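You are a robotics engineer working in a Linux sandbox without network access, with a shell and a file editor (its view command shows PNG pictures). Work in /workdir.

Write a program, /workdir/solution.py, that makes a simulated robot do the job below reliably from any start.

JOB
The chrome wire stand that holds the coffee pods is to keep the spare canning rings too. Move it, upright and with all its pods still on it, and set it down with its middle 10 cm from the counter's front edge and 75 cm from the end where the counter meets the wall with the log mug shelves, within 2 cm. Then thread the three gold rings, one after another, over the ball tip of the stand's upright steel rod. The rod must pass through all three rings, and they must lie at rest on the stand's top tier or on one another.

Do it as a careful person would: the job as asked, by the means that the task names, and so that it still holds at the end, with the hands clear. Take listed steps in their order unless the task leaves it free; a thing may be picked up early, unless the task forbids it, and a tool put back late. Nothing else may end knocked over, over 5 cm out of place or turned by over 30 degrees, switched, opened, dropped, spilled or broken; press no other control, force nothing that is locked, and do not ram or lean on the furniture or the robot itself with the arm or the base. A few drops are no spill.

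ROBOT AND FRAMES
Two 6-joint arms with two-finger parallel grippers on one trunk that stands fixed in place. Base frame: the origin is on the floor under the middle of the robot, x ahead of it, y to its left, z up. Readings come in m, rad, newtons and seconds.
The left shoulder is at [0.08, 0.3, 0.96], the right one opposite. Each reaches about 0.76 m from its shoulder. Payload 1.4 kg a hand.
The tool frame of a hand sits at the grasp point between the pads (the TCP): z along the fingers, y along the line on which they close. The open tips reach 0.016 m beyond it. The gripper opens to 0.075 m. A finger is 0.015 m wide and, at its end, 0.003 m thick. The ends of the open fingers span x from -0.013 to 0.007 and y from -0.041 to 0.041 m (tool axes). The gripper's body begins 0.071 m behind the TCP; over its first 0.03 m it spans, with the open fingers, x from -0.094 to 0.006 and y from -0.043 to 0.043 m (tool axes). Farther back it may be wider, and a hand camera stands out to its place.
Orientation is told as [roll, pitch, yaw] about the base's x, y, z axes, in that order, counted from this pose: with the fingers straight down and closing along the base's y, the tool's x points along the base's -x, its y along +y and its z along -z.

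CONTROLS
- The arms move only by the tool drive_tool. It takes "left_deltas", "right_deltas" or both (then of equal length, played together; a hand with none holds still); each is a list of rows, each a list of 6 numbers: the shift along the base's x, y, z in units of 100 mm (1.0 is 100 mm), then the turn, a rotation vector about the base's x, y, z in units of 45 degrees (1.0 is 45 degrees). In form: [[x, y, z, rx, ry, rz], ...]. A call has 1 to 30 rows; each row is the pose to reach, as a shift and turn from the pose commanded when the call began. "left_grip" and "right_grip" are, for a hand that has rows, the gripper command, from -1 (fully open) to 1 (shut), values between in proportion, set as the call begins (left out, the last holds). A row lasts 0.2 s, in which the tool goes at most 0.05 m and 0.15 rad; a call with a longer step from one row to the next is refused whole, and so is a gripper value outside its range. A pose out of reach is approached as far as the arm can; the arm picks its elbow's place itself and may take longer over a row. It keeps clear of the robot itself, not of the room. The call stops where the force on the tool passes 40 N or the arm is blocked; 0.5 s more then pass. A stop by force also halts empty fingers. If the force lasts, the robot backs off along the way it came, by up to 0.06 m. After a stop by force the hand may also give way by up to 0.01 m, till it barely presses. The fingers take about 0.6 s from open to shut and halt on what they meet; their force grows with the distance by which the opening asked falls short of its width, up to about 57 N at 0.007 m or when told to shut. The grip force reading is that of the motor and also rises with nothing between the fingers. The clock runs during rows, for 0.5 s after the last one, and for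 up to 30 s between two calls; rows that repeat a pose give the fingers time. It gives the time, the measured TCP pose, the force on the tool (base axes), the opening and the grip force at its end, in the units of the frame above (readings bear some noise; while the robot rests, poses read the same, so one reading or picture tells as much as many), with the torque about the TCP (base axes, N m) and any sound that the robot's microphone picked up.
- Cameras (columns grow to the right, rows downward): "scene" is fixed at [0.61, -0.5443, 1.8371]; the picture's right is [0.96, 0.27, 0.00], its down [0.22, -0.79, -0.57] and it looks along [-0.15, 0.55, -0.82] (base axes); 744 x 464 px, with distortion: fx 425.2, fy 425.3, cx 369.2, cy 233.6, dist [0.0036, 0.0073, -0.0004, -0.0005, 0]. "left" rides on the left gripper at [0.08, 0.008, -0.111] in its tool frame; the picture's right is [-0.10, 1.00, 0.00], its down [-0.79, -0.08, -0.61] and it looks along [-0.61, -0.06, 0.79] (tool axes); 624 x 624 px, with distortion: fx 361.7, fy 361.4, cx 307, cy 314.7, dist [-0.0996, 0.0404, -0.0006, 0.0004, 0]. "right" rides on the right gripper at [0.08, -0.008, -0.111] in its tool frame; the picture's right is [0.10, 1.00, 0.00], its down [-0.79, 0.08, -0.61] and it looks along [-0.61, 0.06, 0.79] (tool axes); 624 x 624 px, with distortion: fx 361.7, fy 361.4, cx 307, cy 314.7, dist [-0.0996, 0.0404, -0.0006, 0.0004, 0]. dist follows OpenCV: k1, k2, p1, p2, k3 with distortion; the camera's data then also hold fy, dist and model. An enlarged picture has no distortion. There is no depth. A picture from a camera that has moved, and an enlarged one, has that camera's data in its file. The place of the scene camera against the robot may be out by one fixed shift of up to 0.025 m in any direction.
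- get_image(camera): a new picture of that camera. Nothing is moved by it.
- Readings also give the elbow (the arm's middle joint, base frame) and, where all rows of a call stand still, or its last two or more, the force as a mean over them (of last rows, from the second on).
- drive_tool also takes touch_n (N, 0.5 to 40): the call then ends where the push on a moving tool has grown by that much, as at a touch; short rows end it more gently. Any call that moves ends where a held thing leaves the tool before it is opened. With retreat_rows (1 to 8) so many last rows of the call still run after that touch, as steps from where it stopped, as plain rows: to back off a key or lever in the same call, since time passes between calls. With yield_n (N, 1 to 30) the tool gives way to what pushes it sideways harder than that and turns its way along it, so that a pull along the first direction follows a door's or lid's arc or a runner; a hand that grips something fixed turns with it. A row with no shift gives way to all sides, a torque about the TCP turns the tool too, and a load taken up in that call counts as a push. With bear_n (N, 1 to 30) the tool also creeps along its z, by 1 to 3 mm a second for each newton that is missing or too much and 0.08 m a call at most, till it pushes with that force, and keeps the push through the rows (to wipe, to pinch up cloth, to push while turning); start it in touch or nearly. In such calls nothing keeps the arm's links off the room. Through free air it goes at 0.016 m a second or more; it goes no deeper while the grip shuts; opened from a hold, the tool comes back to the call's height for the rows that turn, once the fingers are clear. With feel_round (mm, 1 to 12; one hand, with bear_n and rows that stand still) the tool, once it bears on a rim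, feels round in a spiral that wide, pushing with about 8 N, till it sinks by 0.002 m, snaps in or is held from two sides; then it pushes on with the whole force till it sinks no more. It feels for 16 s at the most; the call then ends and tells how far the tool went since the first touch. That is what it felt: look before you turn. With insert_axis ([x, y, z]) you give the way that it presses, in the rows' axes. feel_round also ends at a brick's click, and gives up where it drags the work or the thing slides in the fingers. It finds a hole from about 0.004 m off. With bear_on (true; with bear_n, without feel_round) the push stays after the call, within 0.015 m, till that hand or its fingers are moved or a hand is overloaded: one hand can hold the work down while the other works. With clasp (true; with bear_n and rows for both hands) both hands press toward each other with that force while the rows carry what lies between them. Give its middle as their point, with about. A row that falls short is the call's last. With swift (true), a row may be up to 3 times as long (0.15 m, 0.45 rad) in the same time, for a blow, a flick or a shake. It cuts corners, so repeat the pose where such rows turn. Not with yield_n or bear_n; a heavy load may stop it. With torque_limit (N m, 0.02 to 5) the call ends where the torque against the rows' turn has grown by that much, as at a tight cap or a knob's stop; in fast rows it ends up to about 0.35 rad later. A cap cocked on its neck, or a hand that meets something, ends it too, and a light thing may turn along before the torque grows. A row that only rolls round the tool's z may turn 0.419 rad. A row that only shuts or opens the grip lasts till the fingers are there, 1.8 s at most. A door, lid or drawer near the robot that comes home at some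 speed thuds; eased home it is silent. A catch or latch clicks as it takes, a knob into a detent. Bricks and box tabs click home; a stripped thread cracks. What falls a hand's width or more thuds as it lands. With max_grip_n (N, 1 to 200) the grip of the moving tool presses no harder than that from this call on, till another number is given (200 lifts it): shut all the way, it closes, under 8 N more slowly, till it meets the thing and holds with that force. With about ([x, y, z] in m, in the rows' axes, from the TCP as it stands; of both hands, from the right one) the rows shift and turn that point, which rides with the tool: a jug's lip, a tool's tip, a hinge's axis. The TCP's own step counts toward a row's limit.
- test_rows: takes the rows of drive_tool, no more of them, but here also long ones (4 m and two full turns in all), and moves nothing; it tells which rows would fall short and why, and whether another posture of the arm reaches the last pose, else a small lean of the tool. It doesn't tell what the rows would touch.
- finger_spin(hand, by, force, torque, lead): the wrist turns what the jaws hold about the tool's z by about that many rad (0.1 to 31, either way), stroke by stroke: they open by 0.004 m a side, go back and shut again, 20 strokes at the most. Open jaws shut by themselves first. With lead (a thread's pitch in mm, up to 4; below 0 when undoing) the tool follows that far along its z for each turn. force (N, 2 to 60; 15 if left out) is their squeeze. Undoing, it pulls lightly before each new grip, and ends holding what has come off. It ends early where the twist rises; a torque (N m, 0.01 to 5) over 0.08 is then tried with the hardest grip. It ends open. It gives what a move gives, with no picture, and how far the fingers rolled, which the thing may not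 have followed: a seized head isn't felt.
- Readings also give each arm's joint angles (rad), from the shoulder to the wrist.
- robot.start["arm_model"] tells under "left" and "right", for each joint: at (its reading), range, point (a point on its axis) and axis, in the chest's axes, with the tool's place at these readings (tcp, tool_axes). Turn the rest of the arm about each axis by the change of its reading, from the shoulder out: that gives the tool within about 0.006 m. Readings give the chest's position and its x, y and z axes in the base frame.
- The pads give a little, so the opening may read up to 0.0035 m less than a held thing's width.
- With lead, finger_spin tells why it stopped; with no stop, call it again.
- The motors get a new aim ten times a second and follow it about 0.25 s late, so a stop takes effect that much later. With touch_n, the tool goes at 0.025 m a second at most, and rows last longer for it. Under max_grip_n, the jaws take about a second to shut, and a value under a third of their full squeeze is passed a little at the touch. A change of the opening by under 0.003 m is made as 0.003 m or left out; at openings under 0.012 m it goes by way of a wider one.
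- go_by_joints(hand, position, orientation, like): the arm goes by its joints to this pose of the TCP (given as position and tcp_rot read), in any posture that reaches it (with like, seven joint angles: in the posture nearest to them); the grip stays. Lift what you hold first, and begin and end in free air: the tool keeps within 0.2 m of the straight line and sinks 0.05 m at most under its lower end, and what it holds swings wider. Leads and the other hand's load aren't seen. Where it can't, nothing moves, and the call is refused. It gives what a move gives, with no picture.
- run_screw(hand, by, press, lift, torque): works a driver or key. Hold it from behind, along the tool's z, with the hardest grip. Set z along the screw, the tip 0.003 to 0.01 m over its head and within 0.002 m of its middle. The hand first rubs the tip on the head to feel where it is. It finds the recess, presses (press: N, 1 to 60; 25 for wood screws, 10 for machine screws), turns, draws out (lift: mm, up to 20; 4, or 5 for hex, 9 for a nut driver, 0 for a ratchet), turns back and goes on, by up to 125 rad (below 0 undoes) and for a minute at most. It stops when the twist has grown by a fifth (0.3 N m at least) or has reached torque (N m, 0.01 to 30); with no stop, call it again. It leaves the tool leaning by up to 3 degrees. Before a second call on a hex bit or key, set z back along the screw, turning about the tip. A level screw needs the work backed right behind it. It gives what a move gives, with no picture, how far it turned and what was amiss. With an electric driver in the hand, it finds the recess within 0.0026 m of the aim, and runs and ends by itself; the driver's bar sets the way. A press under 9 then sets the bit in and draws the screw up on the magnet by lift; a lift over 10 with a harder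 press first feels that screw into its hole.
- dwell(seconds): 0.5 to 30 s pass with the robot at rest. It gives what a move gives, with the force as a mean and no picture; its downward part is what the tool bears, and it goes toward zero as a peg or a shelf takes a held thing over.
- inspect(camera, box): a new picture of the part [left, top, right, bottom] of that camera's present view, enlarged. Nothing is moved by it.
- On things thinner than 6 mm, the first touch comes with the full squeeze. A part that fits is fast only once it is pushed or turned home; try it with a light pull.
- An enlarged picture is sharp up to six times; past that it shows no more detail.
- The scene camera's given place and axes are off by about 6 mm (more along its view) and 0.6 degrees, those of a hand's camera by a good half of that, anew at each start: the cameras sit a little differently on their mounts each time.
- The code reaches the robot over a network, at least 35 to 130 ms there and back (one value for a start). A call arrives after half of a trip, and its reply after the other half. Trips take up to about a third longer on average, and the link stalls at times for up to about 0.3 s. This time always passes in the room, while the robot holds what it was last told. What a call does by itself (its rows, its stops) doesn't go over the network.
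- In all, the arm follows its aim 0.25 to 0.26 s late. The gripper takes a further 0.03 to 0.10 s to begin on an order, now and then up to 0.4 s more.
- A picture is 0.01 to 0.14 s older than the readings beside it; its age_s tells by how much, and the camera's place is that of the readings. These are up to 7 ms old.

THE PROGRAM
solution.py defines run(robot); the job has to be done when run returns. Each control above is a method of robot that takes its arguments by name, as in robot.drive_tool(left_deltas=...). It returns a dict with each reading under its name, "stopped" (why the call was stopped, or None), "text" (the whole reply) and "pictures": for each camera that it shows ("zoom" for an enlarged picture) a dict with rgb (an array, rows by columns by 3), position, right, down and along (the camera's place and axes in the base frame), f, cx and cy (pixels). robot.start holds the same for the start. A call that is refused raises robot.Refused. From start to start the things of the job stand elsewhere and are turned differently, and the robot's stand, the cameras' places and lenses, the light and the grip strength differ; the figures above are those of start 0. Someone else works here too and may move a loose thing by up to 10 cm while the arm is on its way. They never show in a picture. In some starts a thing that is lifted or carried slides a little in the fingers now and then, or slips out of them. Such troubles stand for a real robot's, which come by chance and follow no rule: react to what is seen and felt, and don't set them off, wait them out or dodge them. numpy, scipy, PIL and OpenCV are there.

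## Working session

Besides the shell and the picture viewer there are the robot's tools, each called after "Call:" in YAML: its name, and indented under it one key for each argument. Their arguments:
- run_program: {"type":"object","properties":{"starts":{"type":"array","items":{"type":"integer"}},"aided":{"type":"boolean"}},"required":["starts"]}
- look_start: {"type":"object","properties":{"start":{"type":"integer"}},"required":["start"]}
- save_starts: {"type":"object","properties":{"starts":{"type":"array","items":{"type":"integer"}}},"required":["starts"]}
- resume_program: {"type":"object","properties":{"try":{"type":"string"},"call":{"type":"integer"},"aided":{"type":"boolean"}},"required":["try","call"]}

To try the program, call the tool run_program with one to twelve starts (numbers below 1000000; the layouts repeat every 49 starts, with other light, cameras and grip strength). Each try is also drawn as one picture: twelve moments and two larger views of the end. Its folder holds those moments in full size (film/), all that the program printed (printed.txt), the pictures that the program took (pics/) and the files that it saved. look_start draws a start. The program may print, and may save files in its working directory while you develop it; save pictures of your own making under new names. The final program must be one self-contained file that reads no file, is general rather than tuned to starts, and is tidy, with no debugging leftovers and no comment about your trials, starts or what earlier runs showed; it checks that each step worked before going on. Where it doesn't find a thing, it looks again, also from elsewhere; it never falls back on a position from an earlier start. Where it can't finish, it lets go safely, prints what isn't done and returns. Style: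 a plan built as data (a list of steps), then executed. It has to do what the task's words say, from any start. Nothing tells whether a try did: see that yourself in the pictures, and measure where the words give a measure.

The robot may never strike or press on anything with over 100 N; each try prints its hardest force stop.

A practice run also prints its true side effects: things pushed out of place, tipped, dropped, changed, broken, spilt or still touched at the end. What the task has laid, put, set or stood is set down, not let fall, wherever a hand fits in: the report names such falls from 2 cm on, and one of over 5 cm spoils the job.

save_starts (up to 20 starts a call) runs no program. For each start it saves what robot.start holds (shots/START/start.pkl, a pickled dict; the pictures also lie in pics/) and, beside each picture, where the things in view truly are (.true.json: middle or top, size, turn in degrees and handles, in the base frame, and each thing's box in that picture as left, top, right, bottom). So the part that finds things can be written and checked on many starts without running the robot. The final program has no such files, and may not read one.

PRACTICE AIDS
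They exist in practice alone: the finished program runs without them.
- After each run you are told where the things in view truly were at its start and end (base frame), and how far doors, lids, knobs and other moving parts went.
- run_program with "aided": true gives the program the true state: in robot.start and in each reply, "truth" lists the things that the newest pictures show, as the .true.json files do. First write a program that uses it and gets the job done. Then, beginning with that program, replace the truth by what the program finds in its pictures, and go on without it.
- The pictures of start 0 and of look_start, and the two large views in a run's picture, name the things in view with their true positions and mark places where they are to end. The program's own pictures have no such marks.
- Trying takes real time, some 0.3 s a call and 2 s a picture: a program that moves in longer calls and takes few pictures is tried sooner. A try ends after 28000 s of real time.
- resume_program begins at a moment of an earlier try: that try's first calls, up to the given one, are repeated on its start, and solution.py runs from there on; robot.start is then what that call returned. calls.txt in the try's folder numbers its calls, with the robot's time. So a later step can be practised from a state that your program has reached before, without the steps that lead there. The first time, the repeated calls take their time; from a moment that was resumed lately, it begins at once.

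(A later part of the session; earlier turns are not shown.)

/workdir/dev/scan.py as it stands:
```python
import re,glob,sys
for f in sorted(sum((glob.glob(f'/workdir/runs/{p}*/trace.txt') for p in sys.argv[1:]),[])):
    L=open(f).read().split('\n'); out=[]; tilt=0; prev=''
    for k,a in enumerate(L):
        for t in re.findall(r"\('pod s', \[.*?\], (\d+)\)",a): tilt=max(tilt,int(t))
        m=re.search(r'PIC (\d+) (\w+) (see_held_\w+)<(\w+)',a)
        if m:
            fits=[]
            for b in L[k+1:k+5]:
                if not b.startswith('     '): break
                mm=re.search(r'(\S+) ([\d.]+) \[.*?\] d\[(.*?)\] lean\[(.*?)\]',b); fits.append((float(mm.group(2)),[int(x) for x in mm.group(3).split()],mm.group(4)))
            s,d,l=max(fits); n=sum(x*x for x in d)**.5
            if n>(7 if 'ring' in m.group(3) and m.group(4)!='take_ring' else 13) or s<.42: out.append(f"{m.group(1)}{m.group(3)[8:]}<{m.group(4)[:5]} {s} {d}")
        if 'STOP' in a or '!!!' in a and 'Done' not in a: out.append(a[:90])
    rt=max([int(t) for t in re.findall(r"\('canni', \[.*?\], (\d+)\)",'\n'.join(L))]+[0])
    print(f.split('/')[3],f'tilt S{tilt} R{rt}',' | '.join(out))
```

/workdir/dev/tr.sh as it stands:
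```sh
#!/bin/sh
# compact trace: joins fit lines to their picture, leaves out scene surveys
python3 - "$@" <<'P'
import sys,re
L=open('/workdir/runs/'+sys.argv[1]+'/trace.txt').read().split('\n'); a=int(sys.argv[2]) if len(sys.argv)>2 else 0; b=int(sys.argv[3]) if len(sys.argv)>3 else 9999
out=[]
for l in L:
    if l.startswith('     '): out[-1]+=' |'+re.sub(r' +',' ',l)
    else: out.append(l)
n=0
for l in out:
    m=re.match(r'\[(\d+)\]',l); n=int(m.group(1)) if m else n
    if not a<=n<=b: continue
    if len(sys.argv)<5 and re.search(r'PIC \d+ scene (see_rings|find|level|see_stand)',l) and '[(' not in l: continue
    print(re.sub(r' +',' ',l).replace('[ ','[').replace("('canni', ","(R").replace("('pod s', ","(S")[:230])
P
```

```bash
cd /workdir; python3 dev/scan.py 037; ls dev/src; wc -l dev/final.py solution.py
```

```text
037_start100 tilt S1 R10 
037_start101 tilt S1 R18 58_stand<carry 0.33 [-2, 0, 0] | 60_stand<carry 0.39 [-4, 0, -1] | 61_stand<place 0.4 [1, -1, 1] | 62_stand<place 0.38 [-1, -3, 1] | !!! thread ring 1: the ring has been moved
037_start102 tilt S2 R9 21_stand<carry 0.56 [8, -11, -1]
037_start103 tilt S2 R11 22_stand<carry 0.52 [-4, -16, -1] | 40_stand<carry 0.34 [7, -23, -3] | 42_stand<place 0.33 [4, -18, -3] | 44_stand<place 0.34 [1, -18, -4] | 45_stand<place 0.36 [-2, -3, -1] | 46_stand<place 0.37 [1, 1, 5]
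037_start104 tilt S1 R19 21_stand<carry 0.51 [13, 4, -4]
037_start105 tilt S3 R13 26_stand<carry 0.6 [-1, 5, -12]
037_start79 tilt S1 R11 !!! thread ring 1: the right hand does not see the thing where it was
037_start80 tilt S1 R10 !!! thread ring 3: the ring has been moved
037_start81 tilt S1 R18 [42] joints STOP stopped (left hand): the held thing left the tool; the commanded pose is  | !!! set the stand down at its new place: the left arm was stopped on its way
037_start83 tilt S1 R11 21_stand<carry 0.55 [10, 15, -3] | 40_ring<take_ 0.72 [-11, -10, 1]
037_start98 tilt S1 R9 
037_start99 tilt S1 R11 74_ring<threa 0.55 [-19, -12, -13]
a_head.py
b_vision.py
build.sh
c_arm.py
d_room.py
dbg.py
e_job.py
x_aided.py
  1522 dev/final.py
  1610 solution.py
  3132 total
```

```bash
cd /workdir; sh dev/tr.sh 037_start81 | head -150
```

```text
[1] t=2.0 draw_back l n=7 [262 301 932] t16 y0 g75.0 F[2 0 2] m64/15 
[3] t=5.1 draw_back r n=9 [261 -301 932] t15 y-0 g75.0 F[2 -1 1] m146/15 
[5] PIC 1 scene see_stand<level_scene_camera [(S[0.604, 0.342, 1.035], 0), (R[0.542, 0.117, 0.917], 0), (R[0.501, -0.064, 0.917], 0), (R[0.661, -0.358, 0.917], 0)] | stand 0.52 [609 346 896] d[-41 -104 -14] lean[-0.5 0.3] err[4 4 
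[11] PIC 7 scene see_corner<search 
[12] PIC 8 scene see_corner<search | WALL [453. 556. 910.] [-0.004 -1. 0. ] 0.34
[14] t=11.5 line_up l n=11 [399 271 1107] t45 y20 g75.0 F[0 0 0] m3/0 
[15] PIC 10 left sight<line_up | stand 0.59 [609 342 905] d[5 -5 -5] lean[-0.1 2.3] err[5 5 -5]
[17] t=15.8 withdraw l n=14 [260 301 926] t14 y1 g75.0 F[1 0 2] m2/0 
[24] t=19.4 take_stand l n=3 [260 300 926] t14 y1 g75.0 F[0 -1 0] m0/0 
[25] t=21.9 take_stand l n=10 [420 297 1103] t44 y15 g75.0 F[-4 2 -5] m3/1 
[26] PIC 17 left sight<take_stand | stand 0.62 [604 344 910] d[0 -3 0] lean[0.2 0.1] err[1 3 0]
[27] t=24.7 take_stand l n=9 [495 316 1102] t84 y14 g75.0 F[0 -1 2] m4/0 
[28] PIC 18 left sight<take_stand | stand 0.62 [609 340 912] d[4 -4 2] lean[-0.6 1. ] err[3 0 2]
[29] t=26.3 take_stand l n=3 [553 331 1105] t84 y14 g75.0 F[-4 0 -1] m5/1 
[30] PIC 19 left sight<take_stand | stand 0.64 [607 342 911] d[1 -1 1] lean[0. -0.1] err[4 0 1]
[31] t=28.4 take_stand l n=6 [612 345 1106] t84 y14 g75.0 F[-6 -1 -1] m4/0 
[32] PIC 20 left sight<take_stand | stand 0.63 [607 341 911] d[0 -1 1] lean[0.1 -0. ] err[3 -1 1]
[33] t=30.4 take_stand l n=3 [612 346 1105] t84 y14 g6.9 F[-3 -1 1] m3/0 
[34] j carry_stand [611 346 1107] t83 g6.9 m28
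[35] j carry_stand [611 347 1108] t82 g6.7 m49
[36] j carry_stand [611 346 1113] t82 g6.7 m66
[37] j carry_stand [612 346 1131] t83 g6.7 m70
[38] PIC 21 scene see_held_stand<carry_stand [(S[0.606, 0.344, 1.058], 1)] | stand 0.53 [609 344 936] d[3 3 1] lean[-0.7 -0. ] err[1 0 3]
[39] j carry_stand [613 347 1135] t83 g6.7 m56
[40] j carry_stand [601 325 1132] t83 g6.7 m65
[41] j carry_stand [586 304 1140] t84 g0.0 m55
[42] joints STOP stopped (left hand): the held thing left the tool; the commanded pose is now the measured one
[43] j carry_stand [585 306 1147] t85 g0.0 m1
!!! set the stand down at its new place: the left arm was stopped on its way
[44] PIC 22 scene stand_has_moved<let_go [(S[0.605, 0.294, 1.035], 0)] | stand 0.49 [606 295 912] d[-2 -46 2] lean[-0. 0.1] err[0 1 2]
[45] t=44.9 withdraw l n=30 [359 294 1159] t50 y4 g0.0 F[3 -1 6] m4/1 
[46] t=47.5 withdraw l n=10 [260 301 930] t14 y2 g0.0 F[0 0 2] m4/0 
[53] t=51.5 take_stand l n=3 [260 301 930] t14 y2 g75.0 F[0 0 0] m0/0 
[54] t=54.1 take_stand l n=10 [414 266 1102] t45 y10 g75.0 F[-3 1 -3] m5/1 
[55] PIC 28 left sight<take_stand | stand 0.62 [604 287 909] d[-2 -12 -1] lean[0.5 2.6] err[0 -1 -1]
[56] t=56.9 take_stand l n=9 [494 278 1104] t84 y9 g75.0 F[1 -1 2] m5/1 
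[57] PIC 29 left sight<take_stand | stand 0.61 [610 293 911] d[5 -4 1] lean[-0.6 0.8] err[4 0 1]
[58] t=58.6 take_stand l n=4 [555 288 1104] t85 y9 g75.0 F[-3 0 -2] m4/0 
[59] PIC 30 left sight<take_stand | stand 0.63 [608 294 911] d[0 -2 1] lean[-0. -0.] err[3 0 1]
[60] t=60.6 take_stand l n=5 [614 298 1106] t85 y9 g75.0 F[-3 0 -1] m2/1 
[61] PIC 31 left sight<take_stand | stand 0.63 [607 292 910] d[-1 -2 0] lean[0.3 0.2] err[3 -2 0]
[62] t=62.8 take_stand l n=3 [614 298 1106] t84 y9 g6.6 F[-3 0 0] m2/0 
[63] j carry_stand [614 298 1108] t84 g6.6 m28
[64] j carry_stand [613 297 1110] t82 g6.5 m48
[65] j carry_stand [613 297 1114] t82 g6.5 m65
[66] j carry_stand [615 298 1129] t83 g6.5 m72
[67] PIC 32 scene see_held_stand<carry_stand [(S[0.606, 0.295, 1.055], 0)] | stand 0.51 [606 294 933] d[2 0 -1] lean[0.4 0.7] err[1 0 3]
[68] j carry_stand [615 296 1133] t83 g6.5 m68
[69] j carry_stand [602 273 1138] t84 g6.5 m60
[70] j carry_stand [588 254 1135] t84 g6.5 m63
[71] j carry_stand [573 234 1137] t84 g6.5 m61
[72] j carry_stand [560 213 1138] t84 g6.5 m60
[73] j carry_stand [546 194 1140] t84 g6.5 m58
[74] PIC 33 scene see_held_stand<carry_stand [(S[0.538, 0.192, 1.066], 1)] | stand 0.56 [541 193 946] d[0 1 3] lean[-0.6 -0.3] err[1 0 5]
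[75] j carry_stand [549 194 1134] t84 g6.5 m56
[76] j carry_stand [548 169 1131] t83 g6.5 m59
[77] j carry_stand [547 145 1133] t83 g6.5 m57
[78] j carry_stand [546 122 1131] t83 g6.5 m59
[79] j carry_stand [544 98 1131] t83 g6.5 m58
[80] PIC 34 scene see_held_stand<carry_stand [(S[0.535, 0.098, 1.058], 1)] | stand 0.57 [532 98 936] d[-1 2 -1] lean[0.7 0.1] err[-1 1 3]
[81] j carry_stand [544 98 1134] t83 g6.5 m68
[82] j carry_stand [541 72 1136] t83 g6.5 m56
[83] j carry_stand [544 50 1135] t83 g6.5 m58
[84] j carry_stand [544 25 1136] t84 g6.5 m58
[85] j carry_stand [545 -1 1138] t84 g6.5 m58
[86] PIC 35 scene see_held_stand<carry_stand [(S[0.537, 0.0, 1.064], 0)] | stand 0.59 [536 1 941] d[-2 1 -2] lean[-0.2 -0. ] err[-1 1 2]
[87] j carry_stand [547 -1 1140] t84 g6.5 m57
[88] j carry_stand [545 -26 1138] t84 g6.5 m60
[89] j carry_stand [545 -50 1139] t84 g6.5 m59
[90] j carry_stand [544 -74 1138] t84 g6.5 m60
[91] j carry_stand [544 -98 1139] t84 g6.5 m60
[92] PIC 36 scene see_held_stand<carry_stand [(S[0.535, -0.098, 1.064], 0)] | stand 0.63 [533 -95 939] d[-1 1 -3] lean[-0.2 0. ] err[-2 3 0]
[93] j carry_stand [545 -98 1143] t84 g6.5 m59
[94] j carry_stand [546 -124 1142] t83 g6.5 m61
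[95] j carry_stand [547 -137 1143] t84 g6.5 m61
[96] j carry_stand [548 -148 1143] t84 g6.5 m61
[97] j carry_stand [549 -157 1143] t84 g6.5 m62
[98] j carry_stand [549 -166 1143] t84 g6.5 m62
[99] j carry_stand [550 -174 1142] t84 g6.5 m63
[100] j carry_stand [551 -180 1144] t84 g6.5 m61
[101] j carry_stand [551 -186 1143] t84 g6.5 m62
[102] j carry_stand [551 -192 1143] t84 g6.5 m62
[103] j carry_stand [550 -197 1143] t84 g6.5 m62
[104] PIC 37 scene see_held_stand<place_stand [(S[0.543, -0.197, 1.065], 0)] | stand 0.61 [539 -196 941] d[-1 -1 -1] lean[0.1 0.2] err[-4 1 1]
[105] j lower_stand [552 -197 1138] t84 g6.5 m74
[106] j lower_stand [552 -198 1125] t83 g6.5 m83
[107] j lower_stand [554 -197 1122] t83 g6.5 m81
[108] j lower_stand [554 -197 1116] t83 g6.5 m83
[109] j lower_stand [555 -197 1114] t84 g6.5 m76
[110] t=100.0 lower_stand l n=6 [552 -197 1112] t85 y-42 g6.5 F[9 -9 2] m2/0 
[111] PIC 38 scene see_held_stand<place_stand [(S[0.544, -0.198, 1.036], 0)] | stand 0.61 [542 -198 913] d[-3 -1 3] lean[-0. 0.3] err[-2 0 2]
[112] t=102.0 release_stand l n=3 [552 -196 1105] t84 y-42 g74.7 F[5 -5 1] m6/0 
[113] t=108.5 withdraw l n=29 [260 301 930] t14 y2 g74.7 F[-1 0 1] m4/0 
[115] PIC 39 scene see_corner<move_stand [(S[0.545, -0.199, 1.035], 0)]
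[116] PIC 40 scene see_corner<move_stand | WALL [452. 556. 910.] [-0.004 -1. 0. ] 0.71
[122] t=112.8 look_at_stack r n=3 [261 -301 932] t15 y-0 g75.0 F[0 1 0] m0/0 
[123] t=115.8 look_at_stack r n=12 [407 -222 1157] t42 y12 g75.0 F[-3 -2 -5] m3/1 
[124] PIC 46 right sight<orient | stand 0.69 [564 -188 930] d[23 8 20] lean[-2.9 -2. ] err[12 7 20]
[125] PIC 47 right see_top_ring<look_at_stack | ring_ 0.00 [541 -196 1085] d[0 0 0] lean[0. 0.] err[40 -132 168] | ring_ 0.00 [541 -196 1100] d[0 0 0] lean[0. 0.] err[40 -132 183] | ring_ 0.00 [541 -196 1115] d[0 0 0] lean[0. 0.] 
[126] t=120.3 withdraw r n=14 [259 -300 935] t18 y-0 g75.0 F[0 -2 3] m2/0 
[128] t=122.6 take_ring r n=3 [259 -300 936] t18 y-0 g40.0 F[0 -1 0] m0/0 
[129] t=126.8 take_ring r n=18 [490 -33 972] t48 y31 g40.0 F[-4 -3 0] m4/0 
[130] PIC 48 right sight<take_ring | ring_ 0.82 [489 -52 920] d[-10 10 3] lean[-0.1 -0.6] err[-12 12 3]
[131] t=128.2 take_ring r n=3 [481 -26 958] t48 y31 g40.0 F[3 1 2] m2/1 
[132] PIC 49 right sight<take_ring | ring_ 0.79 [488 -52 918] d[-1 1 1] lean[0.1 -0.1] err[-13 12 1]
[133] t=130.1 take_ring r n=5 [480 -24 938] t49 y31 g40.0 F[1 -1 2] m9/1 
[134] t=131.7 take_ring r n=3 [481 -24 938] t49 y31 g5.1 F[0 -1 2] m9/1 
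[135] t=133.1 take_ring r n=4 [482 -25 968] t49 y31 g5.1 F[1 1 -2] m10/1 
[136] PIC 50 right see_held_ring<take_ring [(R[0.509, -0.059, 0.946], 1)] | ring_ 0.72 [496 -47 947] d[8 5 0] lean[-0.8 0.3] err[-13 12 1]
[137] t=134.9 thread r n=4 [532 -15 970] t48 y31 g5.1 F[-5 -3 -2] m3/0 
[138] PIC 51 right see_held_ring<thread [(R[0.558, -0.047, 0.949], 0)] | ring_ 0.68 [547 -38 948] d[-1 -1 -1] lean[-0.5 0.3] err[-11 9 -1]
[139] PIC 52 scene stand_has_moved<thread 
[140] t=140.8 thread r n=24 [528 -168 1211] t57 y17 g5.1 F[9 2 8] m7/1 
[141] PIC 53 right see_held_ring<thread [(R[0.546, -0.201, 1.189], 9)] | ring_ 0.60 [537 -198 1193] d[-2 -1 0] lean[-8.2 -2. ] err[-9 3 4]
[142] PIC 54 right orient_by_ball<thread | tip_o 0.54 [582 -188 902] d[41 8 -8] lean[0. 0.] err[37 11 -8]
[143] t=143.0 thread r n=5 [532 -165 1218] t59 y16 g5.1 F[1 0 1] m1/0 
[144] PIC 55 right see_held_ring<thread [(R[0.551, -0.199, 1.196], 11)] | ring_ 0.60 [540 -196 1195] d[-1 0 -1] lean[-9.9 -2.3] err[-11 3 -1]
[145] PIC 56 right orient_by_ball<thread | tip_o 0.56 [579 -189 898] d[38 7 -12] lean[0. 0.] err[34 10 -12]
[146] t=147.8 thread r n=17 [532 -162 1126] t48 y16 g5.1 F[7 1 4] m7/1 
[147] PIC 57 right see_held_ring<thread [(R[0.548, -0.198, 1.105], 0)] | ring_ 0.58 [541 -196 1100] d[1 0 -1] lean[-0.5 0.4] err[-7 2 -5]
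[148] PIC 58 right sight<orient | stand 0.53 [537 -199 906] d[-3 -3 -4] lean[-0. 0.6] err[-8 1 -4]
[149] t=150.2 lay_ring r n=6 [527 -164 1107] t48 y16 g5.0 F[3 1 3] m1/0 
[150] t=151.6 lay_ring r n=3 [527 -161 1107] t48 y17 g20.0 F[5 1 4] m2/1 
[151] t=154.2 lay_ring r n=10 [479 -176 1145] t48 y17 g20.0 F[4 1 3] m4/0 
[152] t=155.8 look_at_stack r n=3 [478 -176 1144] t48 y17 g74.8 F[4 1 3] m4/0 
[153] t=157.1 look_at_stack r n=4 [416 -223 1171] t45 y12 g74.8 F[2 3 0] m4/0 
[154] PIC 59 right sight<orient [(R[0.545, -0.2, 1.086], 0)] | stand 0.66 [543 -201 908] d[2 -5 -2] lean[0.1 -0. ] err[-2 -2 -2]
[155] PIC 60 right see_top_ring<look_at_stack | ring_ 0.72 [540 -197 1085] d[0 -1 0] lean[0. 0.1] err[-5 3 -1] | ring_ 0.72 [540 -197 1085] d[0 -1 -15] lean[0. 0.1] err[-5 3 -1] | ring_ 0.19 [579 -212 1100] d[38 -16 -15] lean[-14.
[156] t=161.9 withdraw r n=15 [261 -301 940] t18 y-0 g74.8 F[0 0 2] m4/1 
[165] t=166.6 take_ring r n=3 [261 -301 941] t18 y-0 g39.8 F[0 1 -1] m0/0 
[166] t=170.9 take_ring r n=19 [663 -389 978] t49 y-8 g39.8 F[-8 2 -2] m6/0 
[167] PIC 68 right sight<take_ring | ring_ 0.77 [657 -361 918] d[0 -3 1] lean[0. 0.6] err[-4 -3 1]
[168] t=172.4 take_ring r n=3 [660 -391 954] t48 y-8 g39.8 F[7 0 1] m10/1 
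[169] t=173.3 take_ring r n=2 [661 -392 960] t48 y-8 g39.8 F[-1 1 -2] m13/1 
[170] PIC 69 right sight<take_ring | ring_ 0.80 [657 -362 918] d[0 -1 1] lean[-0.1 0.1] err[-4 -4 1]
[171] t=175.2 take_ring r n=5 [662 -393 938] t49 y-8 g39.8 F[9 -1 4] m4/0 
[172] t=176.6 take_ring r n=3 [663 -393 939] t49 y-8 g5.2 F[7 -1 2] m4/0 
[173] t=177.9 take_ring r n=4 [663 -392 972] t49 y-8 g5.2 F[-4 0 -1] m4/0 
[174] PIC 70 right see_held_ring<take_ring [(R[0.673, -0.357, 0.951], 1)] | ring_ 0.00 [658 -360 951] d[0 0 0] lean[-0.6 0.2] err[-15 -3 0] | ring_ 0.69 [669 -360 952] d[12 0 1] lean[-1.3 -0.8] err[-4 -3 1]
[175] t=180.2 thread r n=6 [606 -373 965] t48 y-7 g5.2 F[7 -2 0] m8/1 
[176] PIC 71 right see_held_ring<thread [(R[0.615, -0.34, 0.944], 0)] | ring_ 0.69 [612 -340 944] d[0 0 -1] lean[-0. -0.7] err[-3 0 0]
[177] PIC 72 scene stand_has_moved<thread 
[178] t=186.3 thread r n=25 [543 -235 1210] t57 y8 g4.7 F[-1 -1 -1] m8/1 
[179] PIC 73 right see_held_ring<thread [(R[0.549, -0.203, 1.189], 13)] | ring_ 0.61 [543 -197 1192] d[2 0 -1] lean[-12.9 -2.6] err[-6 6 3]
[180] PIC 74 right orient_by_ball<thread | tip_o 0.53 [544 -190 912] d[3 6 2] lean[0. 0.] err[-1 9 2]
[181] t=190.8 thread r n=16 [542 -230 1140] t48 y8 g4.4 F[7 0 5] m6/1 
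[182] PIC 75 right see_held_ring<thread [(R[0.546, -0.199, 1.12], 7)] | ring_ 0.60 [542 -197 1116] d[1 0 0] lean[-7.2 -1.7] err[-4 2 -4]
[183] PIC 76 right sight<orient | stand 0.54 [541 -195 907] d[0 2 -3] lean[0.1 -0.6] err[-4 3 -3]
[184] t=195.3 lay_ring r n=15 [544 -231 1122] t41 y8 g4.4 F[6 2 5] m4/0 
[185] t=196.6 lay_ring r n=3 [544 -233 1122] t41 y8 g20.4 F[6 0 4] m3/0 
```

```bash
cd /workdir; sed -n 1,420p dev/final.py
```

```text
"""Move the pod stand to its new place, then thread the three canning rings over its rod.

The scene camera finds the counter's corner and the things on it. Every grasp and every
threading is then aimed with the hand's own camera, by fitting the thing's known outline.
Lengths are in metres; the hand's tilt (from straight down) and yaw are in degrees.
"""
from collections import Counter, namedtuple
from functools import cache

import cv2
import numpy as np
from scipy.spatial.transform import Rotation

# The job.
FROM_EDGE, FROM_WALL = 0.10, 0.75
RING_COUNT = 3

# Sizes of the things and of the fixed furniture.
COUNTER_Z = 0.91
COUNTER_SPAN = ((0.40, 0.90), (-0.70, 0.70))   # the x and y within which things are sought
SLAB_THICKNESS, SLAB_CHAMFER, HANDLES_PROUD = 0.035, 0.0075, 0.015
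TRIM_DEPTH, TRIM_HEIGHTS = 0.02, (0.005, 0.06)
POD_COUNT, POD_RIM, POD_TOP = 4, 0.0215, 0.052
BASE_RADIUS, BASE_HEIGHT = 0.0742, 0.0075
HOOP_RADIUS, HOOP_HEIGHTS, WIRE_RADIUS = 0.0699, (0.0904, 0.1654), 0.0018
TIER_HEIGHT = HOOP_HEIGHTS[1] + WIRE_RADIUS
ROD_RADIUS, BALL_RADIUS, BALL_HEIGHT = 0.0033, 0.0108, 0.2393
RING_RADIUS, RING_HOLE, RING_HEIGHT = 0.0368, 0.0292, 0.015
RING_WALL, RING_CHAMFER = 0.0024, 0.0014
CANISTER_RADIUS, CANISTER_HEIGHT, LABEL_HEIGHTS = 0.043, 0.25, (0.03, 0.17)

UP = np.array([0.0, 0.0, 1.0])
ZERO = np.zeros(3)
LEVEL = np.eye(3)


class Trouble(Exception):
    """A step cannot go on."""


def unit(vectors):
    return vectors / (np.linalg.norm(vectors, axis=-1, keepdims=True) + 1e-12)


def turn(rotvec):
    return Rotation.from_rotvec(rotvec).as_matrix()


def rotvec_of(matrix):
    return Rotation.from_matrix(matrix).as_rotvec()


def heading(yaw):
    return np.array([np.cos(np.radians(yaw)), np.sin(np.radians(yaw)), 0.0])


def at_height(point, z):
    return np.array([point[0], point[1], z])


def apart(a, b):
    """Distance as seen from above."""
    return float(np.hypot(a[0] - b[0], a[1] - b[1]))


# ---------------------------------------------------------------------------- pictures

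EDGE_NOISE = 0.002
TRIM_SHADES = (0.43, 0.85)   # how much redder than the counter the picture is at the trim's lower and upper edge

# A thing's foot (or a ring's middle), its axes, and how well its outline matched (0 to 1).
Sighting = namedtuple("Sighting", "place axes score")


def camera_axes(picture):
    return Rotation.from_matrix(np.transpose([picture["right"], picture["down"], picture["along"]])).as_matrix()


def sample(image, pixels):
    """The image's values at rows and columns of pixels; zero outside it."""
    return cv2.remap(image, np.ascontiguousarray(pixels, np.float32), None, cv2.INTER_LINEAR)


class View:
    """An undistorted picture with its camera, its edges and its golden parts."""

    def __init__(self, picture, eye, axes):
        self.eye, self.axes = eye, axes
        self.f, self.centre = picture["f"], np.array([picture["cx"], picture["cy"]])
        self.size = np.array(picture["rgb"].shape[1::-1])
        self.rgb = cv2.GaussianBlur(picture["rgb"].astype(np.float32), (0, 0), 0.8)
        dx, dy = (cv2.Sobel(np.log(self.rgb + 25), -1, *way, scale=1 / 8) for way in ((1, 0), (0, 1)))
        xx, xy, yy = (dx * dx).sum(2), (dx * dy).sum(2), (dy * dy).sum(2)
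        self.edges = np.dstack([xx - yy, 2 * xy]) / (xx + yy + EDGE_NOISE)[..., None]
        red, green, blue = cv2.split(self.rgb)
        self.gold = (np.minimum(red, green) - blue) / (red + green + blue + 20)

    def project(self, points):
        local = (points - self.eye) @ self.axes
        return self.centre + self.f * local[..., :2] / np.maximum(local[..., 2:], 0.01)

    def shows(self, pixels):
        return np.all((pixels > 1) & (pixels < self.size - 2), axis=-1)

    def pixels_per_metre(self, point):
        return self.f / np.linalg.norm(point - self.eye)

    def trace(self, points, tangents):
        """The pixels of an outline, and the directions across it."""
        pixels = self.project(points)
        way = unit(self.project(points + 1e-4 * tangents) - pixels)
        return pixels, np.stack([-way[..., 1], way[..., 0]], -1)

    def support(self, pixels, across, blur=0):
        """How well the picture's edges agree with an outline, point by point (-1 to 1)."""
        field = sample(cv2.GaussianBlur(self.edges, (0, 0), blur) if blur else self.edges, pixels)
        x, y = across[..., 0], across[..., 1]
        return field[..., 0] * (x * x - y * y) + field[..., 1] * 2 * x * y


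# An outline is a function of the eye's place in the thing's frame. It gives rows of
# points on the visible contours, each followed by the contour's direction.

def circle(radius, z, count=72):
    angles = np.linspace(0, 2 * np.pi, count, endpoint=False)
    cos, sin = np.cos(angles), np.sin(angles)
    return np.c_[radius * cos, radius * sin, np.full(count, z), -sin, cos, np.zeros(count)]


def line(start, end, count):
    return np.c_[np.linspace(start, end, count), np.tile(unit(np.subtract(end, start)), (count, 1))]


def tube(core, radius, eye):
    sideways = np.c_[radius * unit(np.cross(core[:, :3] - eye, core[:, 3:])), np.zeros((len(core), 3))]
    return np.vstack([core + sideways, core - sideways])


def facing(rim, eye):
    return (rim[:, :2] * (eye[:2] - rim[:, :2])).sum(1) > 0


def sight_radius(rim, eye, z):
    """How far from the axis the lines of sight to a rim's points pass the height z."""
    share = (z - eye[2]) / (rim[:, 2:3] - eye[2])
    return np.linalg.norm(eye[:2] + share * (rim[:, :2] - eye[:2]), axis=1)


def ball_outline(eye, count):
    to_ball = unit(BALL_HEIGHT * UP - eye)
    sideways = unit(np.cross(to_ball, UP))
    disc = np.array([sideways, np.cross(to_ball, sideways), to_ball])
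    return (circle(BALL_RADIUS, 0, count).reshape(-1, 2, 3) @ disc).reshape(-1, 6) + np.r_[BALL_HEIGHT * UP, ZERO]


def rod_outline(eye, lowest):
    return tube(line(lowest * UP, (BALL_HEIGHT - BALL_RADIUS) * UP, 36), ROD_RADIUS, eye)


def tip_outline(eye):
    return np.vstack([ball_outline(eye, 150), rod_outline(eye, TIER_HEIGHT + 2 * RING_HEIGHT)])


def stand_outline(eye):
    hoops = [tube(circle(HOOP_RADIUS, z), WIRE_RADIUS, eye) for z in HOOP_HEIGHTS]
    base = np.vstack([circle(BASE_RADIUS, 0), circle(BASE_RADIUS, BASE_HEIGHT)])
    return np.vstack([ball_outline(eye, 32), rod_outline(eye, HOOP_HEIGHTS[0]), *hoops, base[facing(base, eye)]])


def ring_outline(eye):
    if eye[2] < 0:
        return ring_outline(eye * [1, 1, -1]) * [1, 1, -1, 1, 1, -1]
    half = RING_HEIGHT / 2
    wall = np.vstack([circle(RING_RADIUS, -half), circle(RING_RADIUS, half - RING_CHAMFER)])
    top = circle(RING_RADIUS - RING_CHAMFER / 2, half - RING_CHAMFER / 3)
    foot = circle(RING_RADIUS - RING_WALL, -half)
    sides = tube(line(-0.7 * half * UP, 0.5 * half * UP, 10), RING_RADIUS, eye)
    return np.vstack([wall[facing(wall, eye)], top[~facing(top, eye)], sides, circle(RING_HOLE, half),
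                      foot[sight_radius(foot, eye, half) < RING_HOLE]])


def canister_outline(eye):
    rims = np.vstack([circle(CANISTER_RADIUS, z) for z in (0, *LABEL_HEIGHTS)])
    sides = tube(line(ZERO, LABEL_HEIGHTS[1] * UP, 50), CANISTER_RADIUS, eye)
    return np.vstack([rims[facing(rims, eye)], sides])


def placed(outline, view, place, axes):
    rows = outline((view.eye - place) @ axes)
    return rows[:, :3] @ axes.T + place, rows[:, 3:] @ axes.T


def match(view, outline, place, axes=LEVEL):
    """The share of an outline that the picture bears out."""
    pixels, across = view.trace(*placed(outline, view, place, axes))
    shown = view.shows(pixels)
    return float(view.support(pixels[None], across[None])[0][shown].sum() / max(shown.sum(), 0.4 * len(shown)))


def fit(view, outline, place, axes, lean, reach):
    """Pull an outline onto the edges within reach, leaning it by about lean at the most."""
    freedom = np.array([0.03, 0.03, 0.03, lean, lean])
    moved = np.zeros(5)
    for width in np.geomspace(max(reach * view.pixels_per_metre(place), 1.5), 1.0, 8).repeat(3):
        points, tangents = placed(outline, view, place, axes)
        pixels, across = view.trace(points, tangents)
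        offsets = np.arange(-round(3 * width), round(3 * width) + 1.0)
        strength = view.support(pixels[:, None] + offsets[:, None] * across[:, None], across[:, None])
        pull = np.maximum(strength, 0) ** 2 * np.exp(-0.5 * (offsets / width) ** 2)
        total = pull.sum(1) + 1e-9
        weight = total / (total + 1.0) / (2 * width) ** 2
        ways = [*LEVEL, *(np.cross(axis, points - place) for axis in LEVEL[:2])]
        slopes = np.stack([((view.project(points + 1e-5 * way) - pixels) * across).sum(1) for way in ways], 1)
        slopes *= freedom / 1e-5
        step = np.linalg.solve(slopes.T * weight @ slopes + np.eye(5),
                               1.5 * slopes.T @ (weight * (pull @ offsets) / total) - moved)
        moved += step
        place, axes = place + (step * freedom)[:3], turn(np.r_[(step * freedom)[3:], 0]) @ axes
    return Sighting(place, axes, match(view, outline, place, axes))


def turned_to(eye, places, rows):
    """Rows made for an eye along +x, for a round thing at each place: turned so as to face the eye."""
    ahead = unit((eye - places) * [1, 1, 0])
    frames = np.stack([ahead, np.cross(UP, ahead), np.broadcast_to(UP, ahead.shape)], 1)
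    return rows @ frames


def edge_evidence(view, outline, places, leans, blur):
    """How well the blurred edges agree with the outline at each of many poses."""
    away = view.eye - places.mean(0)
    rows = outline(np.array([np.hypot(away[0], away[1]), 0, away[2]]))[::3]
    points, tangents = (turned_to(view.eye, places, part) @ leans for part in (rows[:, :3], rows[:, 3:]))
    return view.support(*view.trace(points + places[:, None], tangents), blur).mean(1)


def ring_evidence(view, places):
    """How much of the way round each place is golden against its surroundings and its middle (up to 1)."""
    body, outside = circle(0.034, 0.003, 24)[:, :3], circle(0.05, 0, 24)[:, :3]
    outside[:, 2] = -outside[:, 0] * RING_HEIGHT / 0.1
    body, outside, middle = (sample(view.gold, view.project(turned_to(view.eye, places, part) + places[:, None]))
                             for part in (body, outside, np.zeros((1, 3))))
    contrast = [np.clip((body - other) / 0.07, -1, 1).mean(1) for other in (outside, middle)]
    return 0.7 * contrast[0] + 0.3 * contrast[1]


def golden_wall(view, ring):
    """Whether a good part of a ring's near wall is golden."""
    wall = circle(RING_RADIUS, -0.002)
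    points = wall[facing(wall, (view.eye - ring.place) @ ring.axes), :3] @ ring.axes.T + ring.place
    return np.mean(sample(view.gold, view.project(points)[None]) > 0.1) > 0.3


def peaks(places, scores, spacing, count):
    """Indices of the best scores whose places lie apart."""
    found, scores = [], scores.copy()
    while len(found) < count and scores.max() > -np.inf:
        found.append(int(scores.argmax()))
        scores[np.linalg.norm(places - places[found[-1]], axis=1) < spacing] = -np.inf
    return found


def locate(view, outline, guess, spread, lean=0.0, axes=LEVEL):
    """The best fit of an outline within about spread (along x, y, z) of a guess."""
    def steepness(place, axes):
        return np.abs((unit(view.eye - place) * axes[..., 2]).sum(-1))

    def edge_on(*pose):
        """Any two lines would pass for a ring seen edge-on, so that counts only where it is expected."""
        return (steepness(*pose) < min(0.11, steepness(guess, axes) - 0.085)) & (outline is ring_outline)

    def plausible(seen):
        return (np.linalg.norm(seen.place - guess) < 2 * np.max(spread) + 0.003 and not edge_on(seen.place, seen.axes)
                and (outline is not ring_outline or golden_wall(view, seen)))

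    draws = np.random.default_rng(0).uniform(-1, 1, (6000, 5))
    places = guess + spread * draws[:, :3]
    leans = turn(np.c_[lean * draws[:, 3:], np.zeros(len(draws))]) @ axes
    reach = max(0.002, 0.04 * np.max(spread))
    scores = edge_evidence(view, outline, places, leans.transpose(0, 2, 1), reach * view.pixels_per_metre(guess))
    starts = [(places[i], leans[i]) for i in peaks(places, scores - edge_on(places, leans), 3 * reach, 8)]
    fits = [fit(view, outline, *start, lean, 1.3 * reach) for start in [(guess, axes), *starts]]
    return max([Sighting(guess, axes, 0.0), *filter(plausible, fits)], key=lambda seen: seen.score)


def grid(step, z):
    """Places all over the counter."""
    xs, ys = (np.arange(low, high, step) for low, high in COUNTER_SPAN)
    return np.stack(np.meshgrid(xs, ys, [z]), -1).reshape(-1, 3)


def ring_candidates(view):
    """Places on the counter where the picture may show a ring."""
    places = grid(0.005, COUNTER_Z + RING_HEIGHT / 2)
    scores = ring_evidence(view, places)
    return [places[i] for i in peaks(places, scores, 0.05, 6) if scores[i] > 0.55]


def count_pods(view, stand):
    """How many green-rimmed lids show on the stand's base."""
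    red, green, blue = cv2.split(view.rgb / np.sqrt(np.median(view.rgb, axis=(0, 1)) + 1))
    greenish = np.float32(green > 1.1 * np.maximum(red, blue))
    lids = np.vstack([circle(radius, POD_TOP, 120)[:, :3] for radius in np.arange(0.03, 0.07, 0.002)])
    rims = (lids[:, None] + circle(POD_RIM, 0, 36)[:, :3]) @ stand.axes.T + stand.place
    scores = sample(greenish, view.project(rims)).mean(1)
    return sum(scores[i] > 0.27 for i in peaks(lids, scores, 2 * POD_RIM, 6))


def counter_colour(view):
    """The commonest colour of a strip of the counter well behind its front edge."""
    places = grid(0.01, COUNTER_Z)
    pixels = view.project(places[np.all(np.abs(places[:, :2] - [0.6, 0]) < [0.06, 0.45], axis=1)])
    return np.median(sample(view.rgb, pixels[view.shows(pixels)][None]), axis=(0, 1))


def shade_of(view, colour, mix):
    """A weighed sum of the logarithms of red, green and blue that is zero for the colour given."""
    return np.float32(np.log((view.rgb + 10) / (colour + 10)) @ mix)


def step_scores(view, shade, starts, ends, inward):
    """How clearly a shade drops past zero across each of many lines (up to 1), going against inward."""
    points = np.linspace(starts, ends, 100, axis=1)
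    pixels, across = view.trace(points, unit(ends - starts)[:, None])
    across *= np.sign(((view.project(points + 0.001 * inward) - pixels) * across).sum(2, keepdims=True))
    steps = 0
    for far in (1, 2, 3):
        inside, outside = sample(shade, pixels + far * across), sample(shade, pixels - far * across)
        steps += np.tanh((inside - outside) / 0.3) * np.clip(1 + np.minimum(inside, -outside) / 0.2, 0, 1) / 3
    steps *= np.clip(2 * view.support(pixels, across), 0, 1)
    shown = view.shows(pixels + 3 * across) & view.shows(pixels - 3 * across)
    return (steps * shown).sum(1) / np.maximum(shown.sum(1), 40)


def find_front_edge(view):
    """Two points of the slab's front edge, the one nearer the wall last, or None."""
    x, slant = (part.ravel() for part in np.meshgrid(np.arange(0.33, 0.62, 0.001), np.arange(-0.04, 0.041, 0.002)))
    z = COUNTER_Z - np.where(view.eye[0] > x, SLAB_CHAMFER, SLAB_THICKNESS)
    starts, ends = np.c_[x - slant, np.full_like(x, -0.45), z], np.c_[x + slant, np.full_like(x, 0.45), z]
    scores = step_scores(view, shade_of(view, counter_colour(view), (0, 0, 1)) + 0.3, starts, ends, LEVEL[0])
    best = scores.argmax()
    return (at_height(starts[best], COUNTER_Z), at_height(ends[best], COUNTER_Z)) if scores[best] > 0.3 else None


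def find_wall(view, colour, near, along):
    """Where the front edge meets the wall, and how clearly (0 if not).

    It is told by both edges of the wooden trim, with wood between them and the bare counter before them.
    """
    places, inward = near + np.arange(-0.2, 0.2, 0.001)[:, None] * along, 0.26 * np.cross(UP, along)
    paleness = shade_of(view, colour, (-2, 1, 1))
    lower, upper = (step_scores(view, paleness + drop, places + z * UP, places + z * UP + inward, along)
                    for z, drop in zip(TRIM_HEIGHTS, TRIM_SHADES))
    foot = np.linspace(places, places + inward, 100, axis=1)
    wood_above, wood_before = ((sample(paleness, view.project(foot + shift)) < -TRIM_SHADES[0]).mean(1)
                               for shift in (0.03 * UP, 0.015 * along))
    scores = (lower + 0.1) * (upper + 0.1) * np.maximum(wood_above - wood_before, 0)
    best, rival = peaks(places, scores, 0.02, 2)
    return places[best] - TRIM_DEPTH * along, scores[best] * (scores[best] > max(0.07, 2 * scores[rival]))


class Camera:
    """Takes enlarged pictures. A hand camera's eye and axes are kept in the tool frame."""

    def __init__(self, robot, name, arm=None):
        self.robot, self.name, self.arm = robot, name, arm
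        picture = robot.start["pictures"][name]
        self.f, self.centre = picture["f"], np.array([picture["cx"], picture["cy"]])
        self.size = np.array(picture["rgb"].shape[1::-1])
        self.eye, self.axes = np.array(picture["position"]), camera_axes(picture)
        if arm:
            self.eye, self.axes = arm.axes.T @ (self.eye - arm.tcp), arm.axes.T @ self.axes

    def pose(self):
        if self.arm is None:
            return self.eye, self.axes
        return self.arm.spot(self.eye).point, self.arm.true_axes @ self.axes

    def look(self, point=None, radius=0.0):
        """A picture of all within radius of a point, or of the whole view."""
        box = np.r_[0, 0, self.size]
        if point is not None:
            eye, axes = self.pose()
            local = (point - eye) @ axes
            scale = self.f / max(local[2], 0.05)
            half = np.clip(scale * radius, self.size.min() / 12, self.size.min() / 2)
            middle = np.clip(self.centre + scale * local[:2], half, self.size - half)
            box = np.r_[middle - half, middle + half]
        picture = self.robot.inspect(camera=self.name, box=[int(value) for value in box])["pictures"]["zoom"]
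        if self.arm:
            axes = camera_axes(picture) @ self.axes.T
            self.arm.update(picture["position"] - axes @ self.eye, axes)
        return View(picture, *self.pose())

    def level(self, sightings, heights):
        """Put the camera's pose right, given upright things and the heights of their places."""
        rows, misses = [np.diag([1 / 0.012, 1 / 0.012, 1 / 0.02])], [ZERO]
        for (place, axes, _), height in zip(sightings, heights):
            x, y, _ = place - self.eye
            rows.append([[y / 0.003, -x / 0.003, 1 / 0.003], [0, 1 / 0.008, 0], [1 / 0.008, 0, 0]])
            misses.append([(height - place[2]) / 0.003, -axes[0, 2] / 0.008, axes[1, 2] / 0.008])
        about_x, about_y, rise = np.linalg.lstsq(np.vstack(rows), np.concatenate(misses), rcond=None)[0]
        self.eye, self.axes = self.eye + rise * UP, turn([about_x, about_y, 0]) @ self.axes


# ---------------------------------------------------------------------------- arms

FINGERS_DOWN = np.diag([-1.0, 1.0, -1.0])
FULL_GAP = 0.075
JOINT_LAG = np.array([4, 10, 9, 9, 6, 5]) * 1e-3       # rad by which friction holds a joint back
JOINT_STIFFNESS = np.array([80, 80, 80, 10, 10, 10])   # N m / rad
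ELBOW, ELBOW_STRAIGHT = 2, 0.24

# A nearly straight or fast elbow leaves the hand far from where it is read. So the elbow keeps
# at least this bend (rad), and the bend changes by no more than this share in a row.
LEAST_BEND, BEND_PACE = 0.31, 0.15
ROW_STEP, LOADED_STEP = (0.045, 0.135), (0.033, 0.08)   # the longest shift and the widest turn (rad)

# Spheres (x, y, z, radius) in the tool frame that cover the hand, its camera and one finger.
HAND_SPHERES = np.array(
```

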